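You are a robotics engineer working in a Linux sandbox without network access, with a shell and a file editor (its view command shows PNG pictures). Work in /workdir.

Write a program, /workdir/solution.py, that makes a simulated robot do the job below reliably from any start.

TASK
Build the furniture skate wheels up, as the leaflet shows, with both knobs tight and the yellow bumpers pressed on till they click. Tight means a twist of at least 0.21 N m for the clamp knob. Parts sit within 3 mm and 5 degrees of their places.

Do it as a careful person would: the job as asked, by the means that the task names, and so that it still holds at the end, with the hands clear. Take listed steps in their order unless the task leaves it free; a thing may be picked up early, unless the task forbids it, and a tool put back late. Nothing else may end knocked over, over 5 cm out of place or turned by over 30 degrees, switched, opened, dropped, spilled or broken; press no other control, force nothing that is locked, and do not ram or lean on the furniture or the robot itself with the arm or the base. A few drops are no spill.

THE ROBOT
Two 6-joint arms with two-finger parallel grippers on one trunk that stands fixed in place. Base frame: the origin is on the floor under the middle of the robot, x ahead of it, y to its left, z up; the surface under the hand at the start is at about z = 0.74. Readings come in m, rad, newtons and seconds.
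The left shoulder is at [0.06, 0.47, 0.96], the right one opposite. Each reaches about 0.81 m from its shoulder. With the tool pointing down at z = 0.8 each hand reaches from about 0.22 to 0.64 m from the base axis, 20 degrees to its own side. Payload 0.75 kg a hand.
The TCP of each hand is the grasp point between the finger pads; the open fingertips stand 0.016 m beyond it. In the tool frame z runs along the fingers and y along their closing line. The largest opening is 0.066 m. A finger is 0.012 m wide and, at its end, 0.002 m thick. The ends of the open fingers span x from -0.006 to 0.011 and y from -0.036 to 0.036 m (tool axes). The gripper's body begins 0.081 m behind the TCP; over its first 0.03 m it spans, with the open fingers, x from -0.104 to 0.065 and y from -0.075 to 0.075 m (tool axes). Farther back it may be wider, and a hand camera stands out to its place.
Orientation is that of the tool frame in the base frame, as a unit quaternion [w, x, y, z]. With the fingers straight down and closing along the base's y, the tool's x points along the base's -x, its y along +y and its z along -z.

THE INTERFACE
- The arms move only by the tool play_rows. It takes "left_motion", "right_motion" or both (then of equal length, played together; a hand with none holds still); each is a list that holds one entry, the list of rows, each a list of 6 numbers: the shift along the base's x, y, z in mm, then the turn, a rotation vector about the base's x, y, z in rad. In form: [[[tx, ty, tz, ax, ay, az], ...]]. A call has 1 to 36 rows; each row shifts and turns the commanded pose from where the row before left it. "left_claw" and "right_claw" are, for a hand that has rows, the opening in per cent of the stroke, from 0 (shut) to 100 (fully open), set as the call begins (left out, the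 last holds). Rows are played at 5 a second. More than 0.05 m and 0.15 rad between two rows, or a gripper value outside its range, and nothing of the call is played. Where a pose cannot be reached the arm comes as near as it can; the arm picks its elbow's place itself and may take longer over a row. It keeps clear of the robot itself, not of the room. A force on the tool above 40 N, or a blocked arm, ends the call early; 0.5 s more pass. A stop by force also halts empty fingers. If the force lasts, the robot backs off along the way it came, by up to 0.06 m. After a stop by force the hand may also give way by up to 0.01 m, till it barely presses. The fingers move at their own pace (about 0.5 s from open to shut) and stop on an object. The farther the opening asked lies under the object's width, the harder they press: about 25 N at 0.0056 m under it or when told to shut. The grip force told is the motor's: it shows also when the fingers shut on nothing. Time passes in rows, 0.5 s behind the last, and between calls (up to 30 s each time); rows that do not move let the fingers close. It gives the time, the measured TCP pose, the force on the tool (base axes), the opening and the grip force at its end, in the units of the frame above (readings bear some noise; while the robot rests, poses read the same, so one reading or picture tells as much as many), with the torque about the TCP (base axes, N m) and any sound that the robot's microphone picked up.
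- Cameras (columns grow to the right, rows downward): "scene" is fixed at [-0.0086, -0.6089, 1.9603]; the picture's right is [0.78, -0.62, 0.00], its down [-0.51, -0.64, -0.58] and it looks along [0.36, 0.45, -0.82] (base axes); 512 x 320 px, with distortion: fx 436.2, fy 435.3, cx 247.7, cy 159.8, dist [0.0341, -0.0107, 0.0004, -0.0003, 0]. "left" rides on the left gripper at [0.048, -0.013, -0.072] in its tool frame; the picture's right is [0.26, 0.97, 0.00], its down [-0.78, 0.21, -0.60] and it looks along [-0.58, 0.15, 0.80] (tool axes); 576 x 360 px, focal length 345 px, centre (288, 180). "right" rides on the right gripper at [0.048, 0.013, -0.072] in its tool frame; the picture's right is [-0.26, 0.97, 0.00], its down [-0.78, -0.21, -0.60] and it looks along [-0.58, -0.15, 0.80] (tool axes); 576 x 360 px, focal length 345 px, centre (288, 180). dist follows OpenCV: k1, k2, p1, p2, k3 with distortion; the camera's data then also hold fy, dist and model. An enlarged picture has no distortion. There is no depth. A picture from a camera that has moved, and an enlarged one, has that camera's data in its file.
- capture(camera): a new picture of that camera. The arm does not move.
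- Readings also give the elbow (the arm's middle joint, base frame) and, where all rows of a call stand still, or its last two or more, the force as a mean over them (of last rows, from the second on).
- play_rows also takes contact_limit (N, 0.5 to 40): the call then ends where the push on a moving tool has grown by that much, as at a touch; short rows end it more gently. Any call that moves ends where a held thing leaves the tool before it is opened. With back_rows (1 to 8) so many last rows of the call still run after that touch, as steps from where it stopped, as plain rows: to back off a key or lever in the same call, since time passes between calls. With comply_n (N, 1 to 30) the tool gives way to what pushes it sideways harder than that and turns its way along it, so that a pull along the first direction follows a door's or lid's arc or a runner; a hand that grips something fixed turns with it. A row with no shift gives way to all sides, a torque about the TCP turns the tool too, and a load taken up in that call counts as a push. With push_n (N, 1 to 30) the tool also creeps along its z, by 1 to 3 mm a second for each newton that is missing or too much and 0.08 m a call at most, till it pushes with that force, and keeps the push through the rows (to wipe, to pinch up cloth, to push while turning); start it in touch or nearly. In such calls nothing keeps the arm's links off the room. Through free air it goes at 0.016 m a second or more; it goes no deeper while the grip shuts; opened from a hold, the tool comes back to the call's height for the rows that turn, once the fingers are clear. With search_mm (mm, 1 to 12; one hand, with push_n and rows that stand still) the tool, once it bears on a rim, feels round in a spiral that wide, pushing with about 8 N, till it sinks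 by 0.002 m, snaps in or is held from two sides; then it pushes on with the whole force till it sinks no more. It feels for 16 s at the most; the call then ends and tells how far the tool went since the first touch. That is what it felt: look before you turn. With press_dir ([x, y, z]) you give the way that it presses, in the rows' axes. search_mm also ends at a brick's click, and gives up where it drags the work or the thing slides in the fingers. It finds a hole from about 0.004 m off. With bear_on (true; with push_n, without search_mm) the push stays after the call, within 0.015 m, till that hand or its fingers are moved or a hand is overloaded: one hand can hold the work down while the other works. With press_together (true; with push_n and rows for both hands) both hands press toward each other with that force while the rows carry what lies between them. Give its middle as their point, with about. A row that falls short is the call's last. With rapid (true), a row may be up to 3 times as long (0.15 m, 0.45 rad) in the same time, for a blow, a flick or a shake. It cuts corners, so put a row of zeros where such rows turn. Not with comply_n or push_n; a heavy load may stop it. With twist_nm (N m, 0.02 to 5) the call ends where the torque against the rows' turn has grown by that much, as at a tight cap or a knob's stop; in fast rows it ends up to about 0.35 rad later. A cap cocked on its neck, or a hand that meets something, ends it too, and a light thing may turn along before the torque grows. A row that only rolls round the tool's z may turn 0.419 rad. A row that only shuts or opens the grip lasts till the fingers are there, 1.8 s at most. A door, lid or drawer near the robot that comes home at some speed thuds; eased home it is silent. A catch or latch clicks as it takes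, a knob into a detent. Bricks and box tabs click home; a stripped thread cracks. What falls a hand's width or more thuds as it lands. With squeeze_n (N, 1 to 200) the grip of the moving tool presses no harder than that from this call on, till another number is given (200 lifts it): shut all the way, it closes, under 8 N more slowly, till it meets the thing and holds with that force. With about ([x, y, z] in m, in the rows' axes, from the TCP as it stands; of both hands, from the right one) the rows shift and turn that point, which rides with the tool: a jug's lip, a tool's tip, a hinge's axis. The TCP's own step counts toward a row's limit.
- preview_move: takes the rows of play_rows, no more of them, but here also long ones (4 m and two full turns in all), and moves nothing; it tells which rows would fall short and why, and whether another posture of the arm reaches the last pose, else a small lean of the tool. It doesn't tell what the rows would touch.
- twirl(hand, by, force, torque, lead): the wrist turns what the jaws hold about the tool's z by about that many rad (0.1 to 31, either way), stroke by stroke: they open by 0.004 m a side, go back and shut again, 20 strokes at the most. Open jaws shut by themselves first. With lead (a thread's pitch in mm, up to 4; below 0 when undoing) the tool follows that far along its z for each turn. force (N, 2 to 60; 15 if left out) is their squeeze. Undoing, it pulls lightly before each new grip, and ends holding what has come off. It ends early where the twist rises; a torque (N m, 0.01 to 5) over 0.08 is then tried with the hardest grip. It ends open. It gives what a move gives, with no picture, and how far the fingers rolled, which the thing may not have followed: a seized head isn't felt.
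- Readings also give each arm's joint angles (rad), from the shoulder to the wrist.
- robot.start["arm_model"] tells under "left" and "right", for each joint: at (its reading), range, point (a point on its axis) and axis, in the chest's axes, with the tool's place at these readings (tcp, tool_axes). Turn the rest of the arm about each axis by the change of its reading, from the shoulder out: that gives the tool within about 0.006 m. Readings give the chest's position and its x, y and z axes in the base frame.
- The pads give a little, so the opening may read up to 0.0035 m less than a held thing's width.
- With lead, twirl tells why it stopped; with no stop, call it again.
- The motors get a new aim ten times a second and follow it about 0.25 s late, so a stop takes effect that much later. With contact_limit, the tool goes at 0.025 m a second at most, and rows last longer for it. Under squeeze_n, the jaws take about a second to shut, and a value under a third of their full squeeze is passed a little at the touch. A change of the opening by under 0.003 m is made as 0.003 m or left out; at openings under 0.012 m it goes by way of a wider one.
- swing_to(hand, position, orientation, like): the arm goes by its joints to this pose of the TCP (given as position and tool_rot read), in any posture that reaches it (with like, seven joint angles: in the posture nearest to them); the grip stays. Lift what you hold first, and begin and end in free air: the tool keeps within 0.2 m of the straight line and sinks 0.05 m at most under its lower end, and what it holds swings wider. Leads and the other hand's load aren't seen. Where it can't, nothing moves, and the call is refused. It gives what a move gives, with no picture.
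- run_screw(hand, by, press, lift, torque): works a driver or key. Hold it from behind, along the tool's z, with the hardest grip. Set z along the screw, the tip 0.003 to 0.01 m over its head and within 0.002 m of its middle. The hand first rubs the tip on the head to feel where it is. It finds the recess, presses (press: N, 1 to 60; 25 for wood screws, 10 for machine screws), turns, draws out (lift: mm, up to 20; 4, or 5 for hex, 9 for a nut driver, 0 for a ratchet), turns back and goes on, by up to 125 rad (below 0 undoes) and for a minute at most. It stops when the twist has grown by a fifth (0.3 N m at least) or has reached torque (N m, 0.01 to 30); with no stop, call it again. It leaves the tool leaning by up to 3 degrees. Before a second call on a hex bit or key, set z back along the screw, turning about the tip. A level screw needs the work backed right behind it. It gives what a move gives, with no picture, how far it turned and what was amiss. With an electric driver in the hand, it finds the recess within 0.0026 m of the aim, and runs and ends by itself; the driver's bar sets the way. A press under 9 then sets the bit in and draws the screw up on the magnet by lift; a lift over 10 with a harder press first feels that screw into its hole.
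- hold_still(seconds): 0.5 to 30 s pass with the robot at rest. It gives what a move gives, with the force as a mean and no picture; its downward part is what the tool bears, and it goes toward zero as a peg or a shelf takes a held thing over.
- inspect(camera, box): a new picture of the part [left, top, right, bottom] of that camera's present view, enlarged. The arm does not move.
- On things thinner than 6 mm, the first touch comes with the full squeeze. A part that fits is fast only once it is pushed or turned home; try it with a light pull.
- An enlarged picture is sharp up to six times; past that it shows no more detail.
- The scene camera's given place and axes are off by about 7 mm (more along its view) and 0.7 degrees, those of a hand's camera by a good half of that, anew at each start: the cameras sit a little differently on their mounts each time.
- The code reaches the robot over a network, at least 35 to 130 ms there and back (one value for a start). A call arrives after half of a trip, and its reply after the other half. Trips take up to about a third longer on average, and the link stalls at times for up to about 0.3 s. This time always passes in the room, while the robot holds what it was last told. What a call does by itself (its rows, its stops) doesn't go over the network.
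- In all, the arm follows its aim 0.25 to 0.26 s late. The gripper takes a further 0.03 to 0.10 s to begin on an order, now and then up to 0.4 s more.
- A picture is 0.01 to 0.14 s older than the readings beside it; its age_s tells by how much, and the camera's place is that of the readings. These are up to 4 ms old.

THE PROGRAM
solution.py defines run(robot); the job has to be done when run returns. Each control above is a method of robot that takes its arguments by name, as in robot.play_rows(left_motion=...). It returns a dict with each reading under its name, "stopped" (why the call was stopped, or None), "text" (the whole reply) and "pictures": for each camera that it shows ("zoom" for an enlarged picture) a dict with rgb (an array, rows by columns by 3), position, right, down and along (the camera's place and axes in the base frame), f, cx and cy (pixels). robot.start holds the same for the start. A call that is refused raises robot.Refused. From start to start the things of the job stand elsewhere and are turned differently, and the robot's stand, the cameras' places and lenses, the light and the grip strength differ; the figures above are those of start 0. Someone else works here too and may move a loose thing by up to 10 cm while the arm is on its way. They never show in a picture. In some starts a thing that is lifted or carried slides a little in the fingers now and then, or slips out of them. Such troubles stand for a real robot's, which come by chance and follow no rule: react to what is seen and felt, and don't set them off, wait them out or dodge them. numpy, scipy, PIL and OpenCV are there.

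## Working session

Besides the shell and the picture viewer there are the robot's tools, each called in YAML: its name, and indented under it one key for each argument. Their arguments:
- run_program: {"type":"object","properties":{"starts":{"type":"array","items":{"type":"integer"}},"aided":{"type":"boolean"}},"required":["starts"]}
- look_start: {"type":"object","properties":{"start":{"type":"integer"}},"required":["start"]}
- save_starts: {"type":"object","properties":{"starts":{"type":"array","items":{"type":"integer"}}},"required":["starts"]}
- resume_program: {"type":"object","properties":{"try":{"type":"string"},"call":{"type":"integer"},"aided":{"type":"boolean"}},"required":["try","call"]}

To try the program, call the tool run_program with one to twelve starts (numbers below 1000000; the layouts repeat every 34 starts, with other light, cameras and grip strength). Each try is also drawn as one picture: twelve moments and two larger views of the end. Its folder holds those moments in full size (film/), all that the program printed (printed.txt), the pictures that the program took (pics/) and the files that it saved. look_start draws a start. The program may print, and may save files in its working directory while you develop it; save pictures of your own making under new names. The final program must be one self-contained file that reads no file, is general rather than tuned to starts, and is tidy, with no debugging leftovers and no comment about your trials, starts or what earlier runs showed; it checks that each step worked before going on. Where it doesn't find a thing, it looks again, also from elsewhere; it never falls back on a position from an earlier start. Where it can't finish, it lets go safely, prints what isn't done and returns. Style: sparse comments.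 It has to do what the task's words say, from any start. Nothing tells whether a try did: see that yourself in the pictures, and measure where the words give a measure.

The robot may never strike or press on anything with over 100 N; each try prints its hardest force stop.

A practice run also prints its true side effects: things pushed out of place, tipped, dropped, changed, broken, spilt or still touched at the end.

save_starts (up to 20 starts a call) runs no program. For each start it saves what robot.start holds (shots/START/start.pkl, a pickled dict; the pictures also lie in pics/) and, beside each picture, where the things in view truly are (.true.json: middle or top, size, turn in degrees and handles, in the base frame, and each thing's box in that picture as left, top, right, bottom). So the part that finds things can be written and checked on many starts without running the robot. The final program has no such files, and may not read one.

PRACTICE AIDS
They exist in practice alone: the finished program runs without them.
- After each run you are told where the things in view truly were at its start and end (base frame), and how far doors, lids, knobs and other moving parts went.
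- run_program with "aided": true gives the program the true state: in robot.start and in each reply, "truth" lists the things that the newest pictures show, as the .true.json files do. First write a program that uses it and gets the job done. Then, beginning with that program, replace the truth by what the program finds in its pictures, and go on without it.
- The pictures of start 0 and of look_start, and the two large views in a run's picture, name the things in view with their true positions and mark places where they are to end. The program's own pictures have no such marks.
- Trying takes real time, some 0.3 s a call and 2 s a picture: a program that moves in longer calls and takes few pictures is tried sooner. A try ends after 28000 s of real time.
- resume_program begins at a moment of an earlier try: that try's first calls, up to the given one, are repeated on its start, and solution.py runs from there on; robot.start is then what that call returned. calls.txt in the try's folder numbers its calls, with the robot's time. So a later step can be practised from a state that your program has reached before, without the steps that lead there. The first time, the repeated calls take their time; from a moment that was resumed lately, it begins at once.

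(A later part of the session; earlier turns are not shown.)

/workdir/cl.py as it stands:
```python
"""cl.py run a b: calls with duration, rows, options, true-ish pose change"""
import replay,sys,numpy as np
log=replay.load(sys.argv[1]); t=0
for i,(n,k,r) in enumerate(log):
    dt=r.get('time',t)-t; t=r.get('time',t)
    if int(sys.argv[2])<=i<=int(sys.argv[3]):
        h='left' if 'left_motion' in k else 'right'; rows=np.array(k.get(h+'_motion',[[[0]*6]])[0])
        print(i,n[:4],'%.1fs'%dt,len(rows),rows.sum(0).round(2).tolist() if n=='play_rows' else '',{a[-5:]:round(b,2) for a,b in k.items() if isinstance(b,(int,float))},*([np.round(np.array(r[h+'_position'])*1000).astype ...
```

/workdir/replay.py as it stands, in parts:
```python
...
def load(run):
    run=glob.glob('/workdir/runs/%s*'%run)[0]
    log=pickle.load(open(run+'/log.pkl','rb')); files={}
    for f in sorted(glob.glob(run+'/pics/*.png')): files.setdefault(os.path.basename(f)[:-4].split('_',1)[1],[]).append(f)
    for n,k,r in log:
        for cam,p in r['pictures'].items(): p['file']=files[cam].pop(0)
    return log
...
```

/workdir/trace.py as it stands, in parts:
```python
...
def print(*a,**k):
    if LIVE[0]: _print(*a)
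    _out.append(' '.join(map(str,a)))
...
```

run_program:
  starts: [15,21,23,29,13,3]
  aided: true

```text
start 15: the program ran to its end; ended at 241 s after 162 calls; force stops 0; side effects: none; picture: runs/017_start15/film.png
truly, at the start (base frame, m): castor middle [0.57, 0.265, 0.775], turned -90.0 degrees; castor middle [0.728, 0.352, 0.775], turned 37.0 degrees; castor middle [0.57, -0.205, 0.775], turned -90.0 degrees; castor middle [0.731, -0.295, 0.775], turned 55.0 degrees; keeper bar middle [0.644, 0.364, 0.76], turned -15.0 degrees; keeper bar middle [0.601, -0.375, 0.76], turned -6.0 degrees; corner bumper middle [0.495, 0.45, 0.764], turned -160.0 degrees; corner bumper middle [0.436, 0.367, 0.764], turned 110.0 degrees; corner bumper middle [0.448, -0.209, 0.764], turned 117.0 degrees; corner bumper middle [0.411, -0.267, 0.757], turned 88.0 degrees; clamp knob middle [0.705, 0.443, 0.767], turned 87.0 degrees; clamp knob middle [0.672, -0.375, 0.767], turned 132.0 degrees; castor wheel middle [0.57, -0.205, 0.788], turned to -0.0 degrees (shut 0.0, open 360.0); skate deck middle [0.585, 0.03, 0.777], turned -90.0 degrees; skate job board middle [0.585, 0.03, 0.752], turned -90.0 degrees; castor wheel middle [0.57, 0.265, 0.788], turned to -0.0 degrees (shut 0.0, open 360.0)
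truly, at the end (base frame, m): castor middle [0.57, 0.265, 0.775], turned -90.0 degrees; castor middle [0.728, 0.352, 0.775], turned 36.0 degrees; castor middle [0.57, -0.205, 0.775], turned -90.0 degrees; castor middle [0.731, -0.295, 0.775], turned 55.0 degrees; keeper bar middle [0.644, 0.364, 0.76], turned -15.0 degrees; keeper bar middle [0.601, -0.375, 0.76], turned -6.0 degrees; corner bumper middle [0.672, 0.166, 0.785], turned 143.0 degrees; corner bumper middle [0.498, 0.166, 0.785], turned 81.0 degrees; corner bumper middle [0.673, -0.108, 0.785], turned 172.0 degrees; corner bumper middle [0.499, -0.108, 0.785], turned 2.0 degrees; clamp knob middle [0.705, 0.443, 0.767], turned 87.0 degrees; clamp knob middle [0.672, -0.375, 0.767], turned 132.0 degrees; castor wheel middle [0.57, 0.265, 0.788], turned to 0.0 degrees (shut 0.0, open 360.0); orange t-shirt middle [0.571, -0.571, 0.772], its own corners (two of the hem, then the upper outer ends) [[0.486, -0.585, 0.742], [0.563, -0.567, 0.741], [0.619, -0.669, 0.741], [0.514, -0.497, 0.741]], the middle of its top edge [0.661, -0.599, 0.742], 20% lying open; castor wheel middle [0.57, -0.205, 0.788], turned to 0.0 degrees (shut 0.0, open 360.0); towel middle [0.572, 0.686, 0.761], its own corners [[0.536, 0.659, 0.743], [0.622, 0.581, 0.743], [0.601, 0.842, 0.745], [0.438, 0.687, 0.744]], 30% lying open
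truly, parts that move: castor wheel turns from 0 (shut) to 360 (open) degrees: -0 at the start, -0 to -0 on the way, 0 at the end; castor wheel turns from 0 (shut) to 360 (open) degrees: -0 at the start, -0 to -0 on the way, 0 at the end; castor wheel turns from 0 (shut) to 360 (open) degrees: -0 at the start, -0 to -0 on the way, -0 at the end; castor wheel turns from 0 (shut) to 360 (open) degrees: 0 at the start, 0 to 0 on the way, -0 at the end; castor wheel turns from 0 (shut) to 360 (open) degrees: 0 at the start, 0 to 0 on the way, -0 at the end
calls 163 pics 32 time 241 cpu 15

start 21: the program ran to its end; ended at 233 s after 160 calls; force stops 2, the hardest at 40 N; side effects: none; picture: runs/017_start21/film.png
truly, at the start (base frame, m): castor middle [0.575, 0.227, 0.775], turned -123.0 degrees; castor middle [0.709, 0.329, 0.775], turned 172.0 degrees; castor middle [0.57, -0.255, 0.775], turned -90.0 degrees; castor middle [0.704, -0.268, 0.775], turned 65.0 degrees; keeper bar middle [0.708, 0.236, 0.76], turned -75.0 degrees; keeper bar middle [0.668, -0.458, 0.76], turned 179.0 degrees; corner bumper middle [0.48, 0.205, 0.764], turned 90.0 degrees; corner bumper middle [0.395, 0.291, 0.75], turned -169.0 degrees; corner bumper middle [0.409, -0.262, 0.757], turned 101.0 degrees; corner bumper middle [0.463, -0.408, 0.764], turned 13.0 degrees; clamp knob middle [0.635, 0.412, 0.767], turned -154.0 degrees; clamp knob middle [0.566, -0.41, 0.767], turned 119.0 degrees; towel middle [0.572, 0.636, 0.761], its own corners [[0.536, 0.609, 0.743], [0.622, 0.531, 0.743], [0.601, 0.792, 0.745], [0.438, 0.637, 0.744]], 30% lying open; castor wheel middle [0.57, -0.255, 0.788], turned to -0.0 degrees (shut 0.0, open 360.0)
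truly, at the end (base frame, m): castor middle [0.575, 0.227, 0.775], turned -123.0 degrees; castor middle [0.709, 0.329, 0.775], turned 171.0 degrees; castor middle [0.57, -0.255, 0.775], turned -90.0 degrees; castor middle [0.704, -0.268, 0.775], turned 65.0 degrees; keeper bar middle [0.708, 0.236, 0.76], turned -75.0 degrees; keeper bar middle [0.668, -0.458, 0.76], turned 179.0 degrees; corner bumper middle [0.672, 0.116, 0.785], turned 45.0 degrees; corner bumper middle [0.498, 0.117, 0.785], turned 160.0 degrees; corner bumper middle [0.497, -0.157, 0.785], turned 73.0 degrees; corner bumper middle [0.724, -0.161, 0.764], turned 87.0 degrees; clamp knob middle [0.635, 0.412, 0.767], turned -155.0 degrees; castor wheel middle [0.57, -0.255, 0.788], turned to 0.0 degrees (shut 0.0, open 360.0); castor wheel middle [0.575, 0.227, 0.788], turned to 0.0 degrees (shut 0.0, open 360.0); orange t-shirt middle [0.571, -0.621, 0.772], its own corners (two of the hem, then the upper outer ends) [[0.486, -0.635, 0.742], [0.563, -0.617, 0.741], [0.619, -0.719, 0.741], [0.514, -0.547, 0.741]], the middle of its top edge [0.661, -0.649, 0.742], 20% lying open; towel middle [0.572, 0.636, 0.761], its own corners [[0.536, 0.609, 0.743], [0.622, 0.531, 0.743], [0.601, 0.792, 0.745], [0.438, 0.637, 0.744]], 30% lying open; castor wheel middle [0.709, 0.329, 0.788], turned to 0.0 degrees (shut 0.0, open 360.0)
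truly, parts that move: castor wheel turns from 0 (shut) to 360 (open) degrees: -0 at the start, -0 to -0 on the way, -0 at the end; castor wheel turns from 0 (shut) to 360 (open) degrees: -0 at the start, -0 to -0 on the way, 0 at the end; castor wheel turns from 0 (shut) to 360 (open) degrees: -0 at the start, -0 to -0 on the way, 0 at the end; castor wheel turns from 0 (shut) to 360 (open) degrees: -0 at the start, -0 to -0 on the way, 0 at the end; castor wheel turns from 0 (shut) to 360 (open) degrees: 0 at the start, 0 to 0 on the way, 0 at the end
setback! it is not where it was put
calls 161 pics 33 time 233 cpu 21

start 23: the program ran to its end; ended at 295 s after 206 calls; force stops 3, the hardest at 40 N; side effects: none; picture: runs/017_start23/film.png
truly, at the start (base frame, m): castor middle [0.52, 0.115, 0.775], turned -90.0 degrees; castor middle [0.595, 0.309, 0.775], turned -82.0 degrees; castor middle [0.532, -0.354, 0.775], turned 93.0 degrees; castor middle [0.63, -0.355, 0.775], turned -90.0 degrees; keeper bar middle [0.608, 0.209, 0.76], turned -177.0 degrees; keeper bar middle [0.656, -0.535, 0.76], turned -104.0 degrees; corner bumper middle [0.446, 0.101, 0.764], turned -27.0 degrees; corner bumper middle [0.485, 0.26, 0.764], turned -134.0 degrees; corner bumper middle [0.439, -0.342, 0.764], turned 90.0 degrees; corner bumper middle [0.355, -0.403, 0.757], turned 104.0 degrees; clamp knob middle [0.669, 0.198, 0.767], turned 48.0 degrees; clamp knob middle [0.67, -0.437, 0.767], turned 96.0 degrees; castor wheel middle [0.52, 0.115, 0.788], turned to -0.0 degrees (shut 0.0, open 360.0); skate deck middle [0.535, -0.12, 0.777], turned -90.0 degrees; castor wheel middle [0.532, -0.354, 0.788], turned to 0.0 degrees (shut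 0.0, open 360.0); skate job board middle [0.535, -0.12, 0.752], turned -90.0 degrees
truly, at the end (base frame, m): castor middle [0.52, 0.115, 0.775], turned -90.0 degrees; castor middle [0.595, 0.309, 0.775], turned -82.0 degrees; castor middle [0.532, -0.354, 0.775], turned 93.0 degrees; castor middle [0.63, -0.355, 0.775], turned -90.0 degrees; keeper bar middle [0.608, 0.209, 0.76], turned -177.0 degrees; keeper bar middle [0.656, -0.535, 0.76], turned -104.0 degrees; corner bumper middle [0.621, 0.017, 0.785], turned -34.0 degrees; corner bumper middle [0.485, 0.26, 0.764], turned -134.0 degrees; corner bumper middle [0.622, -0.257, 0.785], turned 85.0 degrees; corner bumper middle [0.448, -0.258, 0.785], turned 48.0 degrees; clamp knob middle [0.669, 0.198, 0.767], turned 48.0 degrees; clamp knob middle [0.67, -0.437, 0.767], turned 96.0 degrees; castor wheel middle [0.532, -0.354, 0.788], turned to -0.0 degrees (shut 0.0, open 360.0); castor wheel middle [0.595, 0.309, 0.788], turned to 0.0 degrees (shut 0.0, open 360.0); castor wheel middle [0.63, -0.355, 0.788], turned to -0.0 degrees (shut 0.0, open 360.0); castor wheel middle [0.52, 0.115, 0.788], turned to 23.2 degrees (shut 0.0, open 360.0)
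truly, parts that move: castor wheel turns from 0 (shut) to 360 (open) degrees: -0 at the start, -0 to 23.2 on the way, 23.2 at the end; castor wheel turns from 0 (shut) to 360 (open) degrees: 0 at the start, 0 to 0 on the way, -0 at the end; castor wheel turns from 0 (shut) to 360 (open) degrees: -0 at the start, -0 to -0 on the way, 0 at the end; castor wheel turns from 0 (shut) to 360 (open) degrees: -0 at the start, -0 to -0 on the way, -0 at the end; castor wheel turns from 0 (shut) to 360 (open) degrees: 0 at the start, 0 to 0 on the way, -0 at the end
setback the left arm did not get where it was sent
setback the left arm did not get where it was sent
setback the left arm did not get where it was sent
setback the left arm did not get where it was sent
setback the left arm did not get where it was sent
   ~~~~~~~~~~~~~^^
  File "solution.py", line 605, in note_lag
    raise Setback("the %s arm did not get where it was sent" % self.side)
<run_path>.Setback: the left arm did not get where it was sent

calls 207 pics 36 time 294 cpu 26

start 29: the program ran to its end; ended at 256 s after 175 calls; force stops 0; side effects: none; picture: runs/017_start29/film.png
truly, at the start (base frame, m): castor middle [0.57, 0.265, 0.775], turned -90.0 degrees; castor middle [0.651, 0.264, 0.775], turned -75.0 degrees; castor middle [0.711, -0.384, 0.775], turned -153.0 degrees; castor middle [0.68, -0.205, 0.775], turned -90.0 degrees; keeper bar middle [0.555, 0.377, 0.76], turned 34.0 degrees; keeper bar middle [0.752, -0.29, 0.757], turned -124.0 degrees; corner bumper middle [0.407, 0.243, 0.757], turned -97.0 degrees; corner bumper middle [0.382, 0.319, 0.75], turned 152.0 degrees; corner bumper middle [0.509, -0.39, 0.764], turned -90.0 degrees; corner bumper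 middle [0.532, -0.288, 0.764], turned -69.0 degrees; clamp knob middle [0.655, 0.42, 0.767], turned -139.0 degrees; clamp knob middle [0.581, -0.216, 0.767], turned -36.0 degrees; castor wheel middle [0.57, 0.265, 0.788], turned to -0.0 degrees (shut 0.0, open 360.0); skate deck middle [0.585, 0.03, 0.777], turned -90.0 degrees; skate job board middle [0.585, 0.03, 0.752], turned -90.0 degrees; castor wheel middle [0.68, -0.205, 0.788], turned to -0.0 degrees (shut 0.0, open 360.0)
truly, at the end (base frame, m): castor middle [0.57, 0.265, 0.775], turned -90.0 degrees; castor middle [0.651, 0.264, 0.775], turned -75.0 degrees; castor middle [0.711, -0.384, 0.775], turned -153.0 degrees; castor middle [0.68, -0.205, 0.775], turned -90.0 degrees; keeper bar middle [0.555, 0.377, 0.76], turned 34.0 degrees; keeper bar middle [0.754, -0.29, 0.757], turned -125.0 degrees; corner bumper middle [0.499, 0.167, 0.785], turned -78.0 degrees; corner bumper middle [0.673, 0.167, 0.785], turned 92.0 degrees; corner bumper middle [0.497, -0.107, 0.785], turned -60.0 degrees; corner bumper middle [0.73, -0.107, 0.771], turned -45.0 degrees; clamp knob middle [0.655, 0.42, 0.767], turned -139.0 degrees; clamp knob middle [0.581, -0.216, 0.767], turned -36.0 degrees; castor wheel middle [0.57, 0.265, 0.788], turned to -0.1 degrees (shut 0.0, open 360.0); orange t-shirt middle [0.571, -0.571, 0.772], its own corners (two of the hem, then the upper outer ends) [[0.486, -0.585, 0.742], [0.563, -0.567, 0.741], [0.619, -0.669, 0.741], [0.514, -0.497, 0.741]], the middle of its top edge [0.661, -0.599, 0.742], 20% lying open; castor wheel middle [0.651, 0.264, 0.788], turned to 0.0 degrees (shut 0.0, open 360.0); castor wheel middle [0.711, -0.384, 0.788], turned to -0.2 degrees (shut 0.0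, open 360.0)
truly, parts that move: castor wheel turns from 0 (shut) to 360 (open) degrees: -0 at the start, -0.1 to -0 on the way, -0.1 at the end; castor wheel turns from 0 (shut) to 360 (open) degrees: -0 at the start, -0 to -0 on the way, 0 at the end; castor wheel turns from 0 (shut) to 360 (open) degrees: -0 at the start, -0 to -0 on the way, 0 at the end; castor wheel turns from 0 (shut) to 360 (open) degrees: 0 at the start, -0.2 to 0 on the way, -0.2 at the end; castor wheel turns from 0 (shut) to 360 (open) degrees: -0 at the start, -0 to -0 on the way, 0 at the end
setback! it is not where it was put
setback the right arm did not get where it was sent
setback it could not be brought over its place
calls 176 pics 36 time 256 cpu 15

start 13: the program ran to its end; ended at 293 s after 212 calls; force stops 1, the hardest at 40 N; side effects: none; picture: runs/017_start13/film.png
truly, at the start (base frame, m): castor middle [0.52, 0.215, 0.775], turned -90.0 degrees; castor middle [0.63, 0.215, 0.775], turned -90.0 degrees; castor middle [0.52, -0.255, 0.775], turned -90.0 degrees; castor middle [0.63, -0.255, 0.775], turned -90.0 degrees; keeper bar middle [0.697, 0.31, 0.758], turned 130.0 degrees; keeper bar middle [0.613, -0.342, 0.76], turned 73.0 degrees; corner bumper middle [0.43, 0.205, 0.764], turned 90.0 degrees; corner bumper middle [0.34, 0.227, 0.75], turned 140.0 degrees; corner bumper middle [0.402, -0.255, 0.764], turned -84.0 degrees; corner bumper middle [0.347, -0.335, 0.75], turned 19.0 degrees; clamp knob middle [0.523, 0.315, 0.767], turned 71.0 degrees; clamp knob middle [0.515, -0.37, 0.767], turned -102.0 degrees; castor wheel middle [0.52, -0.255, 0.788], turned to -0.0 degrees (shut 0.0, open 360.0); castor wheel middle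 [0.63, -0.255, 0.788], turned to -0.0 degrees (shut 0.0, open 360.0); castor wheel middle [0.52, 0.215, 0.788], turned to -0.0 degrees (shut 0.0, open 360.0); skate deck middle [0.535, -0.02, 0.777], turned -90.0 degrees
truly, at the end (base frame, m): castor middle [0.52, 0.215, 0.775], turned -90.0 degrees; castor middle [0.63, 0.215, 0.775], turned -90.0 degrees; castor middle [0.52, -0.255, 0.775], turned -90.0 degrees; castor middle [0.63, -0.255, 0.775], turned -90.0 degrees; keeper bar middle [0.698, 0.31, 0.758], turned 130.0 degrees; keeper bar middle [0.613, -0.342, 0.76], turned 73.0 degrees; corner bumper middle [0.622, 0.116, 0.785], turned 78.0 degrees; corner bumper middle [0.448, 0.116, 0.785], turned 125.0 degrees; corner bumper middle [0.621, -0.158, 0.785], turned -69.0 degrees; corner bumper middle [0.447, -0.158, 0.785], turned 68.0 degrees; clamp knob middle [0.523, 0.315, 0.767], turned 71.0 degrees; clamp knob middle [0.515, -0.37, 0.767], turned -102.0 degrees; castor wheel middle [0.52, -0.255, 0.788], turned to 0.0 degrees (shut 0.0, open 360.0); castor wheel middle [0.52, 0.215, 0.788], turned to -0.0 degrees (shut 0.0, open 360.0); towel middle [0.522, 0.636, 0.761], its own corners [[0.486, 0.609, 0.743], [0.572, 0.531, 0.743], [0.551, 0.792, 0.745], [0.388, 0.637, 0.744]], 30% lying open; castor wheel middle [0.63, -0.255, 0.788], turned to 0.0 degrees (shut 0.0, open 360.0)
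truly, parts that move: castor wheel turns from 0 (shut) to 360 (open) degrees: -0 at the start, -0 to -0 on the way, 0 at the end; castor wheel turns from 0 (shut) to 360 (open) degrees: -0 at the start, -0 to -0 on the way, 0 at the end; castor wheel turns from 0 (shut) to 360 (open) degrees: -0 at the start, -0 to -0 on the way, -0 at the end; castor wheel turns from 0 (shut) to 360 (open) degrees: -0 at the start, -0 to -0 on the way, -0 at the end
setback it could not be brought over its place
calls 213 pics 42 time 293 cpu 17

start 3: the program ran to its end; ended at 205 s after 137 calls; force stops 0; side effects: none; picture: runs/017_start3/film.png
truly, at the start (base frame, m): castor middle [0.57, 0.265, 0.775], turned -90.0 degrees; castor middle [0.645, 0.294, 0.775], turned 173.0 degrees; castor middle [0.57, -0.205, 0.775], turned -90.0 degrees; castor middle [0.623, -0.282, 0.775], turned -3.0 degrees; keeper bar middle [0.691, 0.456, 0.76], turned -112.0 degrees; keeper bar middle [0.633, -0.422, 0.756], turned 67.0 degrees; corner bumper middle [0.456, 0.26, 0.764], turned 82.0 degrees; corner bumper middle [0.49, 0.411, 0.764], turned 36.0 degrees; corner bumper middle [0.494, -0.383, 0.764], turned 92.0 degrees; corner bumper middle [0.449, -0.294, 0.764], turned 57.0 degrees; clamp knob middle [0.727, 0.362, 0.767], turned 74.0 degrees; clamp knob middle [0.698, -0.269, 0.767], turned 107.0 degrees; castor wheel middle [0.57, 0.265, 0.788], turned to -0.0 degrees (shut 0.0, open 360.0); skate deck middle [0.585, 0.03, 0.777], turned -90.0 degrees; castor wheel middle [0.645, 0.294, 0.788], turned to -0.0 degrees (shut 0.0, open 360.0); skate job board middle [0.585, 0.03, 0.752], turned -90.0 degrees
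truly, at the end (base frame, m): castor middle [0.57, 0.265, 0.775], turned -90.0 degrees; castor middle [0.645, 0.294, 0.775], turned 173.0 degrees; castor middle [0.57, -0.205, 0.775], turned -90.0 degrees; castor middle [0.623, -0.282, 0.775], turned -3.0 degrees; keeper bar middle [0.691, 0.456, 0.76], turned -112.0 degrees; keeper bar middle [0.633, -0.423, 0.756], turned 68.0 degrees; corner bumper middle [0.673, 0.167, 0.785], turned 51.0 degrees; corner bumper middle [0.499, 0.167, 0.785], turned 4.0 degrees; corner bumper middle [0.494, -0.383, 0.764], turned 92.0 degrees; corner bumper middle [0.672, -0.107, 0.785], turned 117.0 degrees; clamp knob middle [0.727, 0.362, 0.767], turned 74.0 degrees; clamp knob middle [0.698, -0.269, 0.767], turned 107.0 degrees; orange t-shirt middle [0.571, -0.57, 0.772], its own corners (two of the hem, then the upper outer ends) [[0.486, -0.585, 0.742], [0.563, -0.567, 0.741], [0.619, -0.669, 0.741], [0.514, -0.497, 0.741]], the middle of its top edge [0.661, -0.598, 0.742], 20% lying open; castor wheel middle [0.57, 0.265, 0.788], turned to -0.0 degrees (shut 0.0, open 360.0); castor wheel middle [0.623, -0.282, 0.788], turned to 0.0 degrees (shut 0.0, open 360.0); castor wheel middle [0.57, -0.205, 0.788], turned to -0.0 degrees (shut 0.0, open 360.0)
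truly, parts that move: castor wheel turns from 0 (shut) to 360 (open) degrees: -0 at the start, -0 to -0 on the way, -0 at the end; castor wheel turns from 0 (shut) to 360 (open) degrees: -0 at the start, -0 to -0 on the way, -0 at the end; castor wheel turns from 0 (shut) to 360 (open) degrees: -0 at the start, -0 to -0 on the way, -0 at the end; castor wheel turns from 0 (shut) to 360 (open) degrees: -0 at the start, -0 to -0 on the way, 0 at the end
setback the right arm did not get where it was sent
setback the right arm did not get where it was sent
setback the right arm did not get where it was sent
setback the right arm did not get where it was sent
setback the right arm did not get where it was sent
setback the right arm did not get where it was sent
calls 138 pics 25 time 205 cpu 13
```

```bash
cd /workdir; for s in 15 21 13; do echo == $s; grep -E '===|#|setback|press |snap' runs/017_start$s/trace.txt | grep -v ' ! ' | cut -c1-130 | sed 's/tcp //; s/, /,/g'; done | head -150
```

```text
== 15
=== seat [87.0 -137.0 0.0] mode hand old
 40  68.6   press 14 
 41  69.6   press 18 snap
   # 42 old [76.9 -140.3 14.7] F [-13.0,-10.3,6.5] w 33.8 snap 
   ## TRUTH released [([0.671,-0.108,0.785],0,[0.775,0.795])]
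=== seat [-87.0 -137.0 0.0] mode top builtin
   # 68 placed [-87.6 -141.6 16.9] F [-10.3,-3.1,5.9] w 32.5  
   ## TRUTH released [([0.496,-0.107,0.786],0,[0.776,0.796])]
   # 80 push_n 8 [-93.2 -136.1 37.0] F [0.4,1.1,11.8] w 0.0  
   # 81 push_n 13 [-92.0 -135.3 36.8] F [-1.1,0.3,14.7] w 0.0  
   # 82 push_n 18 [-91.1 -134.5 35.6] F [-2.3,-1.1,20.1] w 0.0 snap 
   ## TRUTH top pressed [([0.497,-0.107,0.785],0,[0.775,0.795])]
   # 93 gripped [-91.9 -136.8 16.0] F [-6.9,-6.8,2.5] w 33.0 snap 
   # 94 pull 5 [-91.9 -136.8 16.1] F [7.0,6.6,-7.9] w 33.0 snap 
   # 95 pull 10 [-92.2 -136.6 18.7] F [1.7,1.6,-9.1] w 33.0 snap 
   # 96 pull 15 [-92.3 -136.7 18.9] F [15.3,13.8,-11.2] w 33.0 snap 
   # 97 pull 20 [-92.5 -137.8 20.8] F [5.0,4.2,-17.2] w 33.0 snap 
   ## TRUTH after pull [([0.499,-0.108,0.785],0,[0.775,0.795])]
=== seat [87.0 137.0 0.0] mode top own
   # 119 placed [79.1 139.3 20.1] F [-6.2,4.2,4.3] w 33.8  
   ## TRUTH released [([0.672,0.167,0.786],0,[0.776,0.796])]
   # 130 own 6 [77.1 139.1 34.1] F [-10.8,5.4,11.6] w 0.0  
   # 131 own 10 [76.2 139.1 33.7] F [10.8,-6.4,12.8] w 0.0  
   # 132 own 14 [75.8 139.7 33.5] F [6.4,-2.7,15.8] w 0.0 snap 
   # 133 relax [76.3 139.3 33.9] F [-10.9,6.4,5.0] w 0.0 snap 
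   ## TRUTH top pressed [([0.672,0.167,0.785],0,[0.775,0.795])]
=== seat [-87.0 137.0 0.0] mode hand builtin
   # 156 push_n 8 [-87.9 142.3 20.5] F [-3.1,0.6,12.5] w 33.8  
   # 157 push_n 13 [-87.7 142.0 20.1] F [-8.0,5.4,15.7] w 33.8  
   # 158 push_n 18 [-88.0 142.4 19.1] F [-7.5,5.0,19.6] w 33.8 snap 
   ## TRUTH released [([0.498,0.166,0.785],0,[0.775,0.795])]
== 21
=== seat [87.0 -137.0 0.0] mode top builtin
   # 39 placed [79.4 -139.0 20.0] F [-3.6,-3.5,4.1] w 33.8  
   ## TRUTH released [([0.672,-0.157,0.786],0,[0.776,0.796])]
   # 48 gripped [78.4 -140.0 14.8] F [-8.0,-5.1,2.6] w 33.8  
   # 49 pull 5 [77.5 -140.5 15.4] F [2.1,2.2,-6.4] w 33.8  
   # 50 pull 10 [76.9 -140.8 16.9] F [11.8,8.0,-10.0] w 33.8  
   # 51 pull 15 [75.9 -141.2 17.5] F [10.0,5.7,-11.5] w 33.8  
   # 52 pull 20 [78.2 -139.9 30.8] F [16.4,10.5,-7.3] w 33.2  
setback! it is not where it was put
=== seat [-87.0 -137.0 0.0] mode top own
   # 78 placed [-87.3 -141.8 18.3] F [-7.8,-2.3,5.3] w 33.8  
   ## TRUTH released [([0.497,-0.157,0.786],0,[0.776,0.796])]
   # 90 own 6 [-93.7 -136.7 37.0] F [6.4,5.6,11.1] w 0.0  
   # 91 own 10 [-93.9 -137.1 36.8] F [6.5,4.1,14.5] w 0.0  
   # 92 own 14 [-94.3 -137.5 36.5] F [7.1,4.3,19.6] w 0.0  
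   # 93 own 18 [-93.5 -137.9 36.2] F [13.2,7.4,20.8] w 0.0 snap 
   # 94 relax [-93.2 -137.7 36.5] F [4.7,3.2,7.4] w 0.0 snap 
   ## TRUTH top pressed [([0.497,-0.157,0.785],0,[0.775,0.795])]
   # 102 gripped [-93.3 -137.2 18.4] F [2.2,2.6,5.2] w 33.5 snap 
   # 103 pull 5 [-93.7 -137.1 18.5] F [5.2,2.8,-15.0] w 33.2 snap 
   # 104 pull 10 [-93.8 -137.6 20.1] F [7.2,4.9,-19.1] w 33.2 snap 
   # 105 pull 15 [-93.8 -137.7 20.3] F [20.7,17.3,-20.3] w 33.2 snap 
   # 106 pull 20 [-93.7 -137.8 20.5] F [5.4,4.0,-2.1] w 33.2 snap stopped in row 1 (right hand): the force
   ## TRUTH after pull [([0.497,-0.158,0.785],0,[0.775,0.795])]
=== seat [87.0 137.0 0.0] mode hand builtin
   # 129 push_n 8 [80.2 139.1 18.2] F [-18.7,13.2,13.9] w 33.8  
   # 130 push_n 13 [80.7 139.0 17.9] F [-16.3,10.6,15.7] w 33.8  
   # 131 push_n 18 [81.7 139.1 16.1] F [-22.1,14.0,19.3] w 33.8 snap 
   ## TRUTH released [([0.672,0.116,0.785],0,[0.775,0.795])]
=== seat [-87.0 137.0 0.0] mode hand old
155 225.3   press 14 snap
   # 156 old [-87.1 142.5 19.1] F [-5.5,2.6,2.9] w 32.9 snap 
   ## TRUTH released [([0.498,0.117,0.785],0,[0.775,0.795])]
== 13
=== seat [87.0 -137.0 0.0] mode top own
   # 39 placed [80.5 -137.8 19.4] F [-5.2,-3.6,4.9] w 33.3  
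   ## TRUTH released [([0.622,-0.157,0.786],0,[0.776,0.796])]
   # 49 gripped [79.8 -137.9 13.5] F [7.7,4.8,2.5] w 33.7  
   # 50 pull 5 [79.0 -138.5 14.0] F [3.2,1.4,-7.8] w 33.7  
   # 51 pull 10 [78.4 -138.6 16.5] F [-0.3,-0.9,-7.0] w 33.7  
   # 52 pull 15 [78.2 -138.5 16.9] F [12.1,7.0,-11.3] w 33.7  
   # 53 pull 20 [78.0 -138.8 19.9] F [8.2,4.5,-11.2] w 33.7  
   ## TRUTH after pull [([0.621,-0.158,0.786],0,[0.776,0.796])]
   # 63 own 6 [77.6 -139.9 33.8] F [11.9,6.9,9.7] w 0.0  
   # 64 own 10 [77.2 -140.2 33.7] F [11.2,6.3,12.7] w 0.0  
   # 65 own 14 [76.6 -140.7 33.8] F [11.4,6.2,15.8] w 0.0  
   # 66 own 18 [76.3 -141.0 33.5] F [6.6,3.5,19.9] w 0.0  
   # 67 own 22 [75.7 -141.3 33.5] F [12.8,5.7,24.4] w 0.0  
   # 68 own 26 [75.6 -141.4 33.4] F [21.7,10.9,26.6] w 0.0  
   # 69 own 30 [76.1 -142.5 34.9] F [-6.0,-3.2,1.5] w 0.3  stopped in row 2 (right hand): the force
   ## TRUTH top pressed [([0.621,-0.158,0.786],0,[0.776,0.796])]
   # 78 push_n 8 [79.0 -139.3 34.4] F [-14.0,-8.2,11.2] w 0.0  
   # 79 push_n 13 [80.0 -138.7 33.9] F [-15.2,-8.3,15.2] w 0.0  
   # 80 push_n 18 [82.1 -137.6 33.1] F [-6.6,-3.3,17.5] w 0.0 snap 
   ## TRUTH top pressed [([0.621,-0.157,0.785],0,[0.775,0.795])]
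=== seat [-87.0 -137.0 0.0] mode hand builtin
setback it could not be brought over its place
   # 133 push_n 8 [-84.2 -141.6 20.3] F [-2.0,-2.4,12.1] w 34.0  
   # 134 push_n 13 [-84.1 -141.5 20.1] F [-4.0,-3.8,15.4] w 34.0  
   # 135 push_n 18 [-84.8 -141.6 18.6] F [-5.8,-5.7,19.7] w 34.0 snap 
   ## TRUTH released [([0.448,-0.157,0.785],0,[0.775,0.795])]
   # 144 gripped [-93.2 -136.5 19.1] F [0.7,-0.1,4.5] w 34.0 snap 
   # 145 pull 5 [-93.8 -136.7 19.1] F [9.6,7.8,-14.9] w 34.0 snap 
   # 146 pull 10 [-93.4 -137.0 22.4] F [2.7,4.3,-14.3] w 33.7 snap 
   # 147 pull 15 [-92.5 -137.1 27.6] F [5.4,4.0,-15.8] w 33.7 snap 
   # 148 pull 20 [-91.7 -137.0 31.8] F [7.3,5.2,-15.7] w 34.0 snap 
   ## TRUTH after pull [([0.448,-0.157,0.794],3,[0.783,0.806])]
=== seat [87.0 137.0 0.0] mode hand old
173 234.3   press 14 snap
   # 174 old [79.9 139.8 20.2] F [0.0,-1.8,2.4] w 34.0 snap 
   ## TRUTH released [([0.623,0.116,0.786],3,[0.775,0.797])]
=== seat [-87.0 137.0 0.0] mode top builtin
   # 197 placed [-86.0 141.2 22.3] F [0.9,-1.4,4.3] w 33.7  
   ## TRUTH released [([0.447,0.116,0.786],0,[0.776,0.796])]
   # 206 push_n 8 [-93.1 136.3 35.5] F [-0.1,-1.5,13.1] w 0.0  
   # 207 push_n 13 [-92.4 135.3 35.0] F [-3.9,2.9,15.7] w 0.0  
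   # 208 push_n 18 [-91.9 135.2 34.5] F [-6.7,4.2,22.2] w 0.0 snap 
   ## TRUTH top pressed [([0.448,0.116,0.785],0,[0.775,0.795])]
```

```bash
cd /workdir; python3 cl.py 017_start15 154 163 | cut -c1-170; python3 - <<'E'
import replay
log=replay.load('017_start15'); print(log[157][2]['text'][:1200])
E
for s in 3 23 29; do echo == $s; grep -E '===|#|setback|press |snap| ! ' runs/017_start$s/trace.txt | uniq | cut -c1-150 | sed 's/tcp //; s/, /,/g' | grep -v 'TRUTH\|pull\|heard'; done | head -90
```

```text
154 play 1.0s 2 [0.0, -0.0, -4.0, -0.0, -0.0, -0.0] {} [496 174 799] F [-2.7, 1.0, 3.6] M [0.11, 0.16, -0.08] w 0.0338 
155 play 1.0s 2 [0.0, -0.0, -4.49, -0.0, -0.0, -0.0] {} [497 174 796] F [-1.7, 0.8, 6.3] M [0.15, 0.17, -0.1] w 0.0338 
156 play 1.8s 6 [0, 0, 0, 0, 0, 0] {'ush_n': 8} [497 174 795] F [-3.1, 0.6, 12.5] M [0.13, 0.2, -0.09] w 0.0338 
157 play 1.8s 6 [0, 0, 0, 0, 0, 0] {'ush_n': 13} [498 173 795] F [-8.0, 5.4, 15.7] M [0.05, 0.06, -0.04] w 0.0338 
158 play 1.9s 6 [0, 0, 0, 0, 0, 0] {'ush_n': 18} [497 174 794] F [-7.5, 5.0, 19.6] M [0.08, 0.3, -0.08] w 0.0338 
159 play 2.3s 1 [0.0, 0.0, 0.0, 0.0, 0.0, 0.0] {'eze_n': 200, '_claw': 69.39} [497 174 794] F [0.5, 0.8, 0.2] M [0.08, 0.17, -0.01] w 0.0458 
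160 play 2.0s 7 [8.69, -3.85, 75.83, -0.03, -0.04, 0.01] {} [501 173 842] F [0.6, 0.2, -6.9] M [-0.11, -0.16, 0.07] w 0.0458 
161 capt 0.0s 1  {}
162 play 3.2s 12 [-138.43, 252.72, 180.79, 0.22, -0.03, 0.25] {} [ 374  422 1042] F [9.0, -1.7, 2.3] M [-0.14, -0.18, 0.0] w 0.0458 
time: 231.9
left_position: [0.4975, 0.1734, 0.7949]
left_tool_rot: [0.091, 0.793, -0.593, 0.107]
left_force: [-8.0, 5.4, 15.7]
left_mean force: [-6.33, 4.4, 15.16]
left_wrist_torque: [0.05, 0.06, -0.04]
left_gripper_width: 0.0338
left_grip_force: 33.0
left_joint angles: [0.518, 0.698, 0.0, 1.454, 0.286, 0.817, 2.196]
left_elbow: [0.2669, 0.3521, 1.151]
right_position: [0.3656, -0.4174, 1.0504]
right_tool_rot: [-0.047, 0.944, -0.32, 0.069]
right_force: [0.6, 1.0, 0.9]
right_mean force: [1.07, 0.06, 0.08]
right_wrist_torque: [0.0, -0.02, -0.02]
right_gripper_width: 0.0499
right_grip_force: 0.0
right_joint angles: [0.157, -0.269, 0.0, 1.899, 0.019, 1.347, -2.334]
right_elbow: [0.038, -0.4739, 1.265]
left joints allow a turn about the tool's z of: [5.236, -0.873]
chest position: [-0.0004, 0.0002, 0.9599]
chest axes: [[1.0, 0.0, 0.0004], [0.0, 1.0, 0.0], [-0.0004, 0.0, 1.0]]
== 3
=== seat [87.0 -137.0 0.0] mode top builtin
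   # 37 placed [77.5 -139.9 16.8] F [-6.8,-5.0,6.4] w 33.7  
   # 46 gripped [78.8 -138.9 16.8] F [-2.8,-1.8,3.9] w 34.0  
   # 62 push_n 8 [75.5 -138.4 34.0] F [-7.4,-5.9,10.5] w 0.0  
   # 63 push_n 13 [78.0 -137.0 33.5] F [-5.6,-5.3,15.2] w 0.0  
   # 64 push_n 18 [79.4 -131.6 32.3] F [-3.0,-1.4,16.8] w 0.0  
   # 65 push_n 23 [83.7 -129.1 31.7] F [-9.1,-7.5,24.5] w 0.0 snap 
=== seat [-87.0 -137.0 0.0] mode top own
setback the right arm did not get where it was sent
=== seat [87.0 137.0 0.0] mode hand builtin
   # 108 push_n 8 [80.4 138.4 18.6] F [-4.7,2.4,11.3] w 33.7  
   # 109 push_n 13 [80.8 138.2 18.1] F [-18.1,9.5,15.9] w 33.7  
   # 110 push_n 18 [81.4 138.5 17.6] F [-27.4,13.6,19.6] w 33.7 snap 
=== seat [-87.0 137.0 0.0] mode hand old
132 198.0   press 14 snap
   # 133 old [-90.2 141.8 20.2] F [-6.4,2.2,5.9] w 33.7 snap 
== 23
=== seat [87.0 -137.0 0.0] mode top own
   # 36 placed [81.8 -136.4 21.7] F [3.2,2.0,4.6] w 33.4  
   # 45 gripped [81.4 -137.1 18.1] F [-2.7,-0.8,3.5] w 34.3  
   # 60 own 6 [78.2 -137.4 35.6] F [6.9,3.7,10.7] w 0.0  
   # 61 own 10 [77.4 -137.4 35.3] F [2.0,1.4,13.9] w 0.0  
   # 62 own 14 [77.0 -137.6 35.3] F [8.2,4.8,17.2] w 0.0  
   # 63 own 18 [76.8 -137.7 35.4] F [15.9,6.0,20.6] w 0.0  
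   # 64 own 22 [76.3 -138.0 35.5] F [6.6,1.3,21.6] w 0.0  
   # 65 own 26 [76.2 -138.3 35.4] F [12.9,4.7,25.3] w 0.0  
 66 ! stopped in row 2 (right hand): the force on the tool passed its limit  []
   # 66 own 30 [76.9 -138.7 36.2] F [2.7,0.8,2.4] w 0.4  stopped in row 2 (right hand): the force
   # 75 push_n 8 [80.6 -136.7 35.2] F [-0.1,-0.2,11.0] w 0.0  
   # 76 push_n 13 [81.9 -136.4 34.5] F [-4.3,-1.0,15.8] w 0.0  
   # 77 push_n 18 [82.3 -136.3 33.5] F [-6.2,-1.4,19.5] w 0.0 snap 
=== seat [-87.0 -137.0 0.0] mode hand builtin
   # 115 push_n 8 [-85.0 -143.4 16.8] F [-10.8,-2.5,12.4] w 34.1  
   # 116 push_n 13 [-84.8 -143.5 16.4] F [-12.7,-4.8,16.5] w 34.1  
   # 117 push_n 18 [-85.1 -143.7 15.3] F [-12.3,-5.9,20.8] w 34.1 snap 
   # 126 gripped [-93.1 -136.7 20.3] F [0.3,2.1,5.7] w 34.2 snap 
=== seat [87.0 137.0 0.0] mode hand old
153 215.9   press 14 
154 217.0   press 18 
155 ! stopped in row 2 (left hand): the force on the tool passed its limit a []
155 218.3   press 22 
   # 155 old [75.8 140.8 15.8] F [-6.1,5.4,2.7] w 33.7  stopped in row 2 (left hand): the force 
   # 166 own 6 [74.0 140.4 32.3] F [0.0,1.6,12.5] w 0.0  
   # 167 own 10 [73.8 140.6 32.1] F [11.0,-11.6,13.4] w 0.0  
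   # 168 own 14 [73.3 141.3 32.0] F [14.5,-13.1,15.6] w 0.0  
   # 169 own 18 [72.8 142.1 31.8] F [12.0,-9.2,21.8] w 0.0  
   # 170 own 22 [72.6 142.3 31.4] F [20.7,-18.3,23.9] w 0.0  
171 ! stopped in row 2 (left hand): the force on the tool passed its limit a []
   # 171 own 26 [71.3 141.8 34.4] F [-6.6,7.0,1.9] w 0.0  stopped in row 2 (left hand): the force 
   # 182 push_n 8 [76.7 138.0 32.9] F [-0.2,-1.8,9.7] w 0.0  
   # 183 push_n 13 [77.2 133.6 32.0] F [-3.2,4.4,12.2] w 0.0  
   # 184 push_n 18 [79.1 131.3 31.4] F [-3.2,3.2,17.5] w 0.0  
   # 185 push_n 23 [82.4 128.5 30.8] F [-8.1,8.6,23.8] w 0.0 snap 
=== seat [-87.0 137.0 0.0] mode top builtin
setback the left arm did not get where it was sent
== 29
=== seat [87.0 -137.0 0.0] mode top builtin
   # 37 placed [78.0 -140.1 17.8] F [-7.8,-5.1,5.5] w 33.7  
   # 45 gripped [79.2 -138.8 17.2] F [-9.0,-6.8,4.7] w 33.7  
   # 61 push_n 8 [72.2 -135.1 46.3] F [-2.5,-1.9,11.3] w 0.0  
   # 62 push_n 13 [71.5 -133.7 45.8] F [-6.8,-4.5,14.8] w 0.0  
   # 63 push_n 18 [71.9 -132.3 45.0] F [-12.9,-8.6,18.6] w 0.0  
   # 64 push_n 23 [76.0 -133.1 43.9] F [-14.4,-9.3,23.2] w 0.0  
   # 65 push_n 28 [72.3 -130.1 13.7] F [-6.8,-5.7,17.7] w 0.0  
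setback! it is not where it was put
=== seat [-87.0 -137.0 0.0] mode top own
setback the right arm did not get where it was sent
setback it could not be brought over its place
   # 105 own 6 [-94.1 -136.4 35.1] F [-6.3,-5.3,26.2] w 0.0 snap 
   # 106 relax [-93.9 -136.1 35.2] F [-7.6,-6.1,21.7] w 0.0 snap 
   # 116 gripped [-92.2 -136.5 15.5] F [4.7,4.9,10.7] w 34.0 snap 
=== seat [87.0 137.0 0.0] mode hand builtin
   # 144 push_n 8 [81.1 138.5 16.5] F [-17.3,8.9,11.4] w 33.3  
   # 145 push_n 13 [81.7 138.2 15.8] F [-19.4,10.2,14.6] w 33.3  
   # 146 push_n 18 [83.3 137.9 13.5] F [-14.1,7.8,17.8] w 33.0 snap 
=== seat [-87.0 137.0 0.0] mode hand old
170 249.2   press 14 snap
   # 171 old [-87.0 146.5 13.4] F [-0.5,1.7,7.3] w 34.3 snap 
```

```bash
cd /workdir; cat runs/*/trace.txt | grep -o "heard: [a-z ,]*" | sort | uniq -c; grep -E 'stroke|twist|eased| ! ' runs/016_start13/trace.txt | awk '$1>=255 && $1<=275 || $1>=385 && $1<=418' | cut -c1-150; python3 cl.py 016_start13 262 268 | cut -c1-170
```

```text
     42 heard: snap
258 410.5   eased miss [-0.0 -0.0 1.6 -0.8 0.7 0.2] F [7.0, 5.2, 1.2] M [-0.24, 0.16, 0.02] w 45.9 tq 0.01
260 417.1   stroke miss [1.8 1.1 2.3 0.1 0.2 0.1] F [-14.6, -12.7, -5.4] M [0.23, -0.17, 0.05] w 29.9 tq 0.04
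264 425.1   eased miss [0.4 -0.0 2.4 -0.5 0.2 0.2] F [-18.2, -13.1, -0.2] M [0.05, -0.26, 0.0] w 45.9 tq 0.01
266 ! stopped in row 4 (right hand): the force on the tool passed its limit  []
266 428.2   stroke miss [1.1 -1.4 4.7 0.1 0.9 -107.9] F [-8.4, -6.1, -2.3] M [-0.2, -0.08, 0.03] w 29.9 tq 0.03
272 434.2   eased miss [0.2 0.3 0.2 -1.1 -0.1 0.4] F [-18.1, -11.9, -0.1] M [0.13, -0.21, 0.0] w 45.9 tq 0.01
274 435.9   twist miss [-1.1 -0.1 0.2 -0.7 0.4 0.3] F [8.8, 5.9, -5.1] M [0.33, -0.11, 0.01] w 30.3 tq 0.02
275 436.7   twist miss [-1.0 -0.1 0.1 -0.6 0.2 -0.1] F [15.2, 11.1, -5.4] M [0.02, 0.01, 0.07] w 30.3 tq 0.07
388 576.6   eased miss [-0.2 -0.6 -0.3 -1.1 -0.0 0.4] F [5.5, 3.5, 3.9] M [-0.15, 0.22, 0.0] w 45.6 tq -0.01
390 ! stopped in row 17 (right hand): the torque grew by the amount asked; t []
390 585.3   stroke miss [-0.3 1.6 -0.2 1.9 -0.2 -0.4] F [6.0, 4.8, 2.3] M [0.02, -0.18, 0.0] w 30.6 tq -0.01
395 593.9   eased miss [0.0 -0.0 -0.3 -0.7 -2.1 0.2] F [-7.6, -4.4, 2.3] M [-0.03, 0.02, 0.03] w 45.6 tq 0.03
397 595.7   twist miss [-1.2 -0.3 -0.7 -0.8 -1.5 -1.4] F [32.0, 21.9, -8.7] M [-0.05, 0.38, 0.32] w 30.3 tq 0.30
398 ! stopped in row 1 (right hand): the force on the tool passed its limit  []
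398 596.5   twist miss [-1.2 -0.2 -0.6 -1.0 -1.3 -3.6] F [-12.3, -7.8, -2.5] M [-0.18, -0.19, -0.2] w 30.3 tq -0.19
403 601.6   eased miss [-0.5 -0.2 -1.4 -0.9 1.1 -0.6] F [17.2, 11.9, -1.2] M [-0.22, 0.16, 0.0] w 46.2 tq -0.01
405 ! stopped in row 3 (right hand): the torque grew by the amount asked; th []
405 604.2   stroke miss [2.0 -4.5 -1.8 1.1 1.7 -118.3] F [1.7, 2.1, -0.1] M [0.06, -0.17, -0.2] w 30.6 tq -0.19
410 609.0   eased miss [0.0 0.1 1.0 -1.2 0.9 -1.0] F [8.6, 6.4, 2.0] M [-0.13, 0.19, 0.0] w 45.6 tq -0.01
412 610.9   twist miss [0.1 -0.3 -0.3 -0.6 1.1 -2.8] F [-18.5, -13.6, -12.6] M [0.19, -0.37, 0.29] w 29.9 tq 0.31
413 611.7   twist miss [-0.1 -0.3 -0.3 -0.4 0.9 -3.1] F [7.8, 5.9, -7.6] M [-0.05, 0.28, 0.39] w 29.9 tq 0.38
414 612.5   twist miss [-0.8 -0.0 0.5 -0.3 0.9 -2.7] F [25.7, 17.7, -3.6] M [-0.02, 0.37, 0.38] w 29.9 tq 0.36
415 613.3   twist miss [-0.8 0.1 0.5 -0.3 0.9 -2.8] F [26.8, 18.4, -2.6] M [-0.11, 0.59, 0.43] w 29.9 tq 0.40
416 614.1   twist miss [-0.9 0.0 0.5 -0.1 0.9 -3.2] F [23.8, 17.5, -2.1] M [-0.05, 0.46, 0.46] w 29.9 tq 0.44
417 614.9   twist miss [-0.8 0.0 0.4 0.0 0.7 -3.4] F [4.7, 2.2, -6.2] M [0.07, -0.15, 0.47] w 29.9 tq 0.47
418 615.8   twist miss [-0.7 0.3 0.2 -0.2 0.9 -3.4] F [19.3, 12.9, -12.1] M [0.25, -0.14, 0.48] w 30.3 tq 0.48
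262 play 4.3s 18 [-0.73, -0.98, 3.29, -0.06, -0.05, 2.1] {} [ 530 -104  831] F [-20.6, -14.1, -0.8] M [0.07, -0.27, 0.02] w 0.0459 
263 play 1.0s 2 [1.58, -0.49, -6.0, 0.0, -0.0, -0.0] {} [ 533 -104  826] F [6.0, 3.8, 3.2] M [-0.25, 0.15, 0.04] w 0.0459 
264 play 0.9s 2 [-0.67, -0.74, -2.52, -0.0, 0.0, 0.0] {} [ 532 -105  822] F [-18.2, -13.1, -0.2] M [0.05, -0.26, 0.0] w 0.0459 
265 play 1.8s 1 [0.0, 0.0, 0.0, 0.0, 0.0, 0.0] {'eze_n': 12, '_claw': 0.0} [ 533 -105  819] F [-7.3, -6.8, -0.4] M [-0.03, 0.13, 0.04] w 0.0299 
266 play 1.3s 17 [-0.19, 2.21, 4.81, 0.06, 0.03, -2.09] {'st_nm': 0.15} [ 533 -105  819] F [-8.4, -6.1, -2.3] M [-0.2, -0.08, 0.03] w 0.0299 stopped in row 4 (right hand)
267 play 1.4s 1 [0.0, 0.0, 0.0, 0.0, 0.0, 0.0] {'eze_n': 200, '_claw': 69.7} [ 533 -105  819] F [8.5, 6.5, 0.4] M [-0.22, 0.12, 0.05] w 0.0459 
268 play 1.2s 3 [0.16, 2.9, 14.01, 0.01, -0.01, 0.21] {} [ 533 -102  837] F [-20.2, -14.5, -0.3] M [0.14, -0.25, -0.02] w 0.0459 
```

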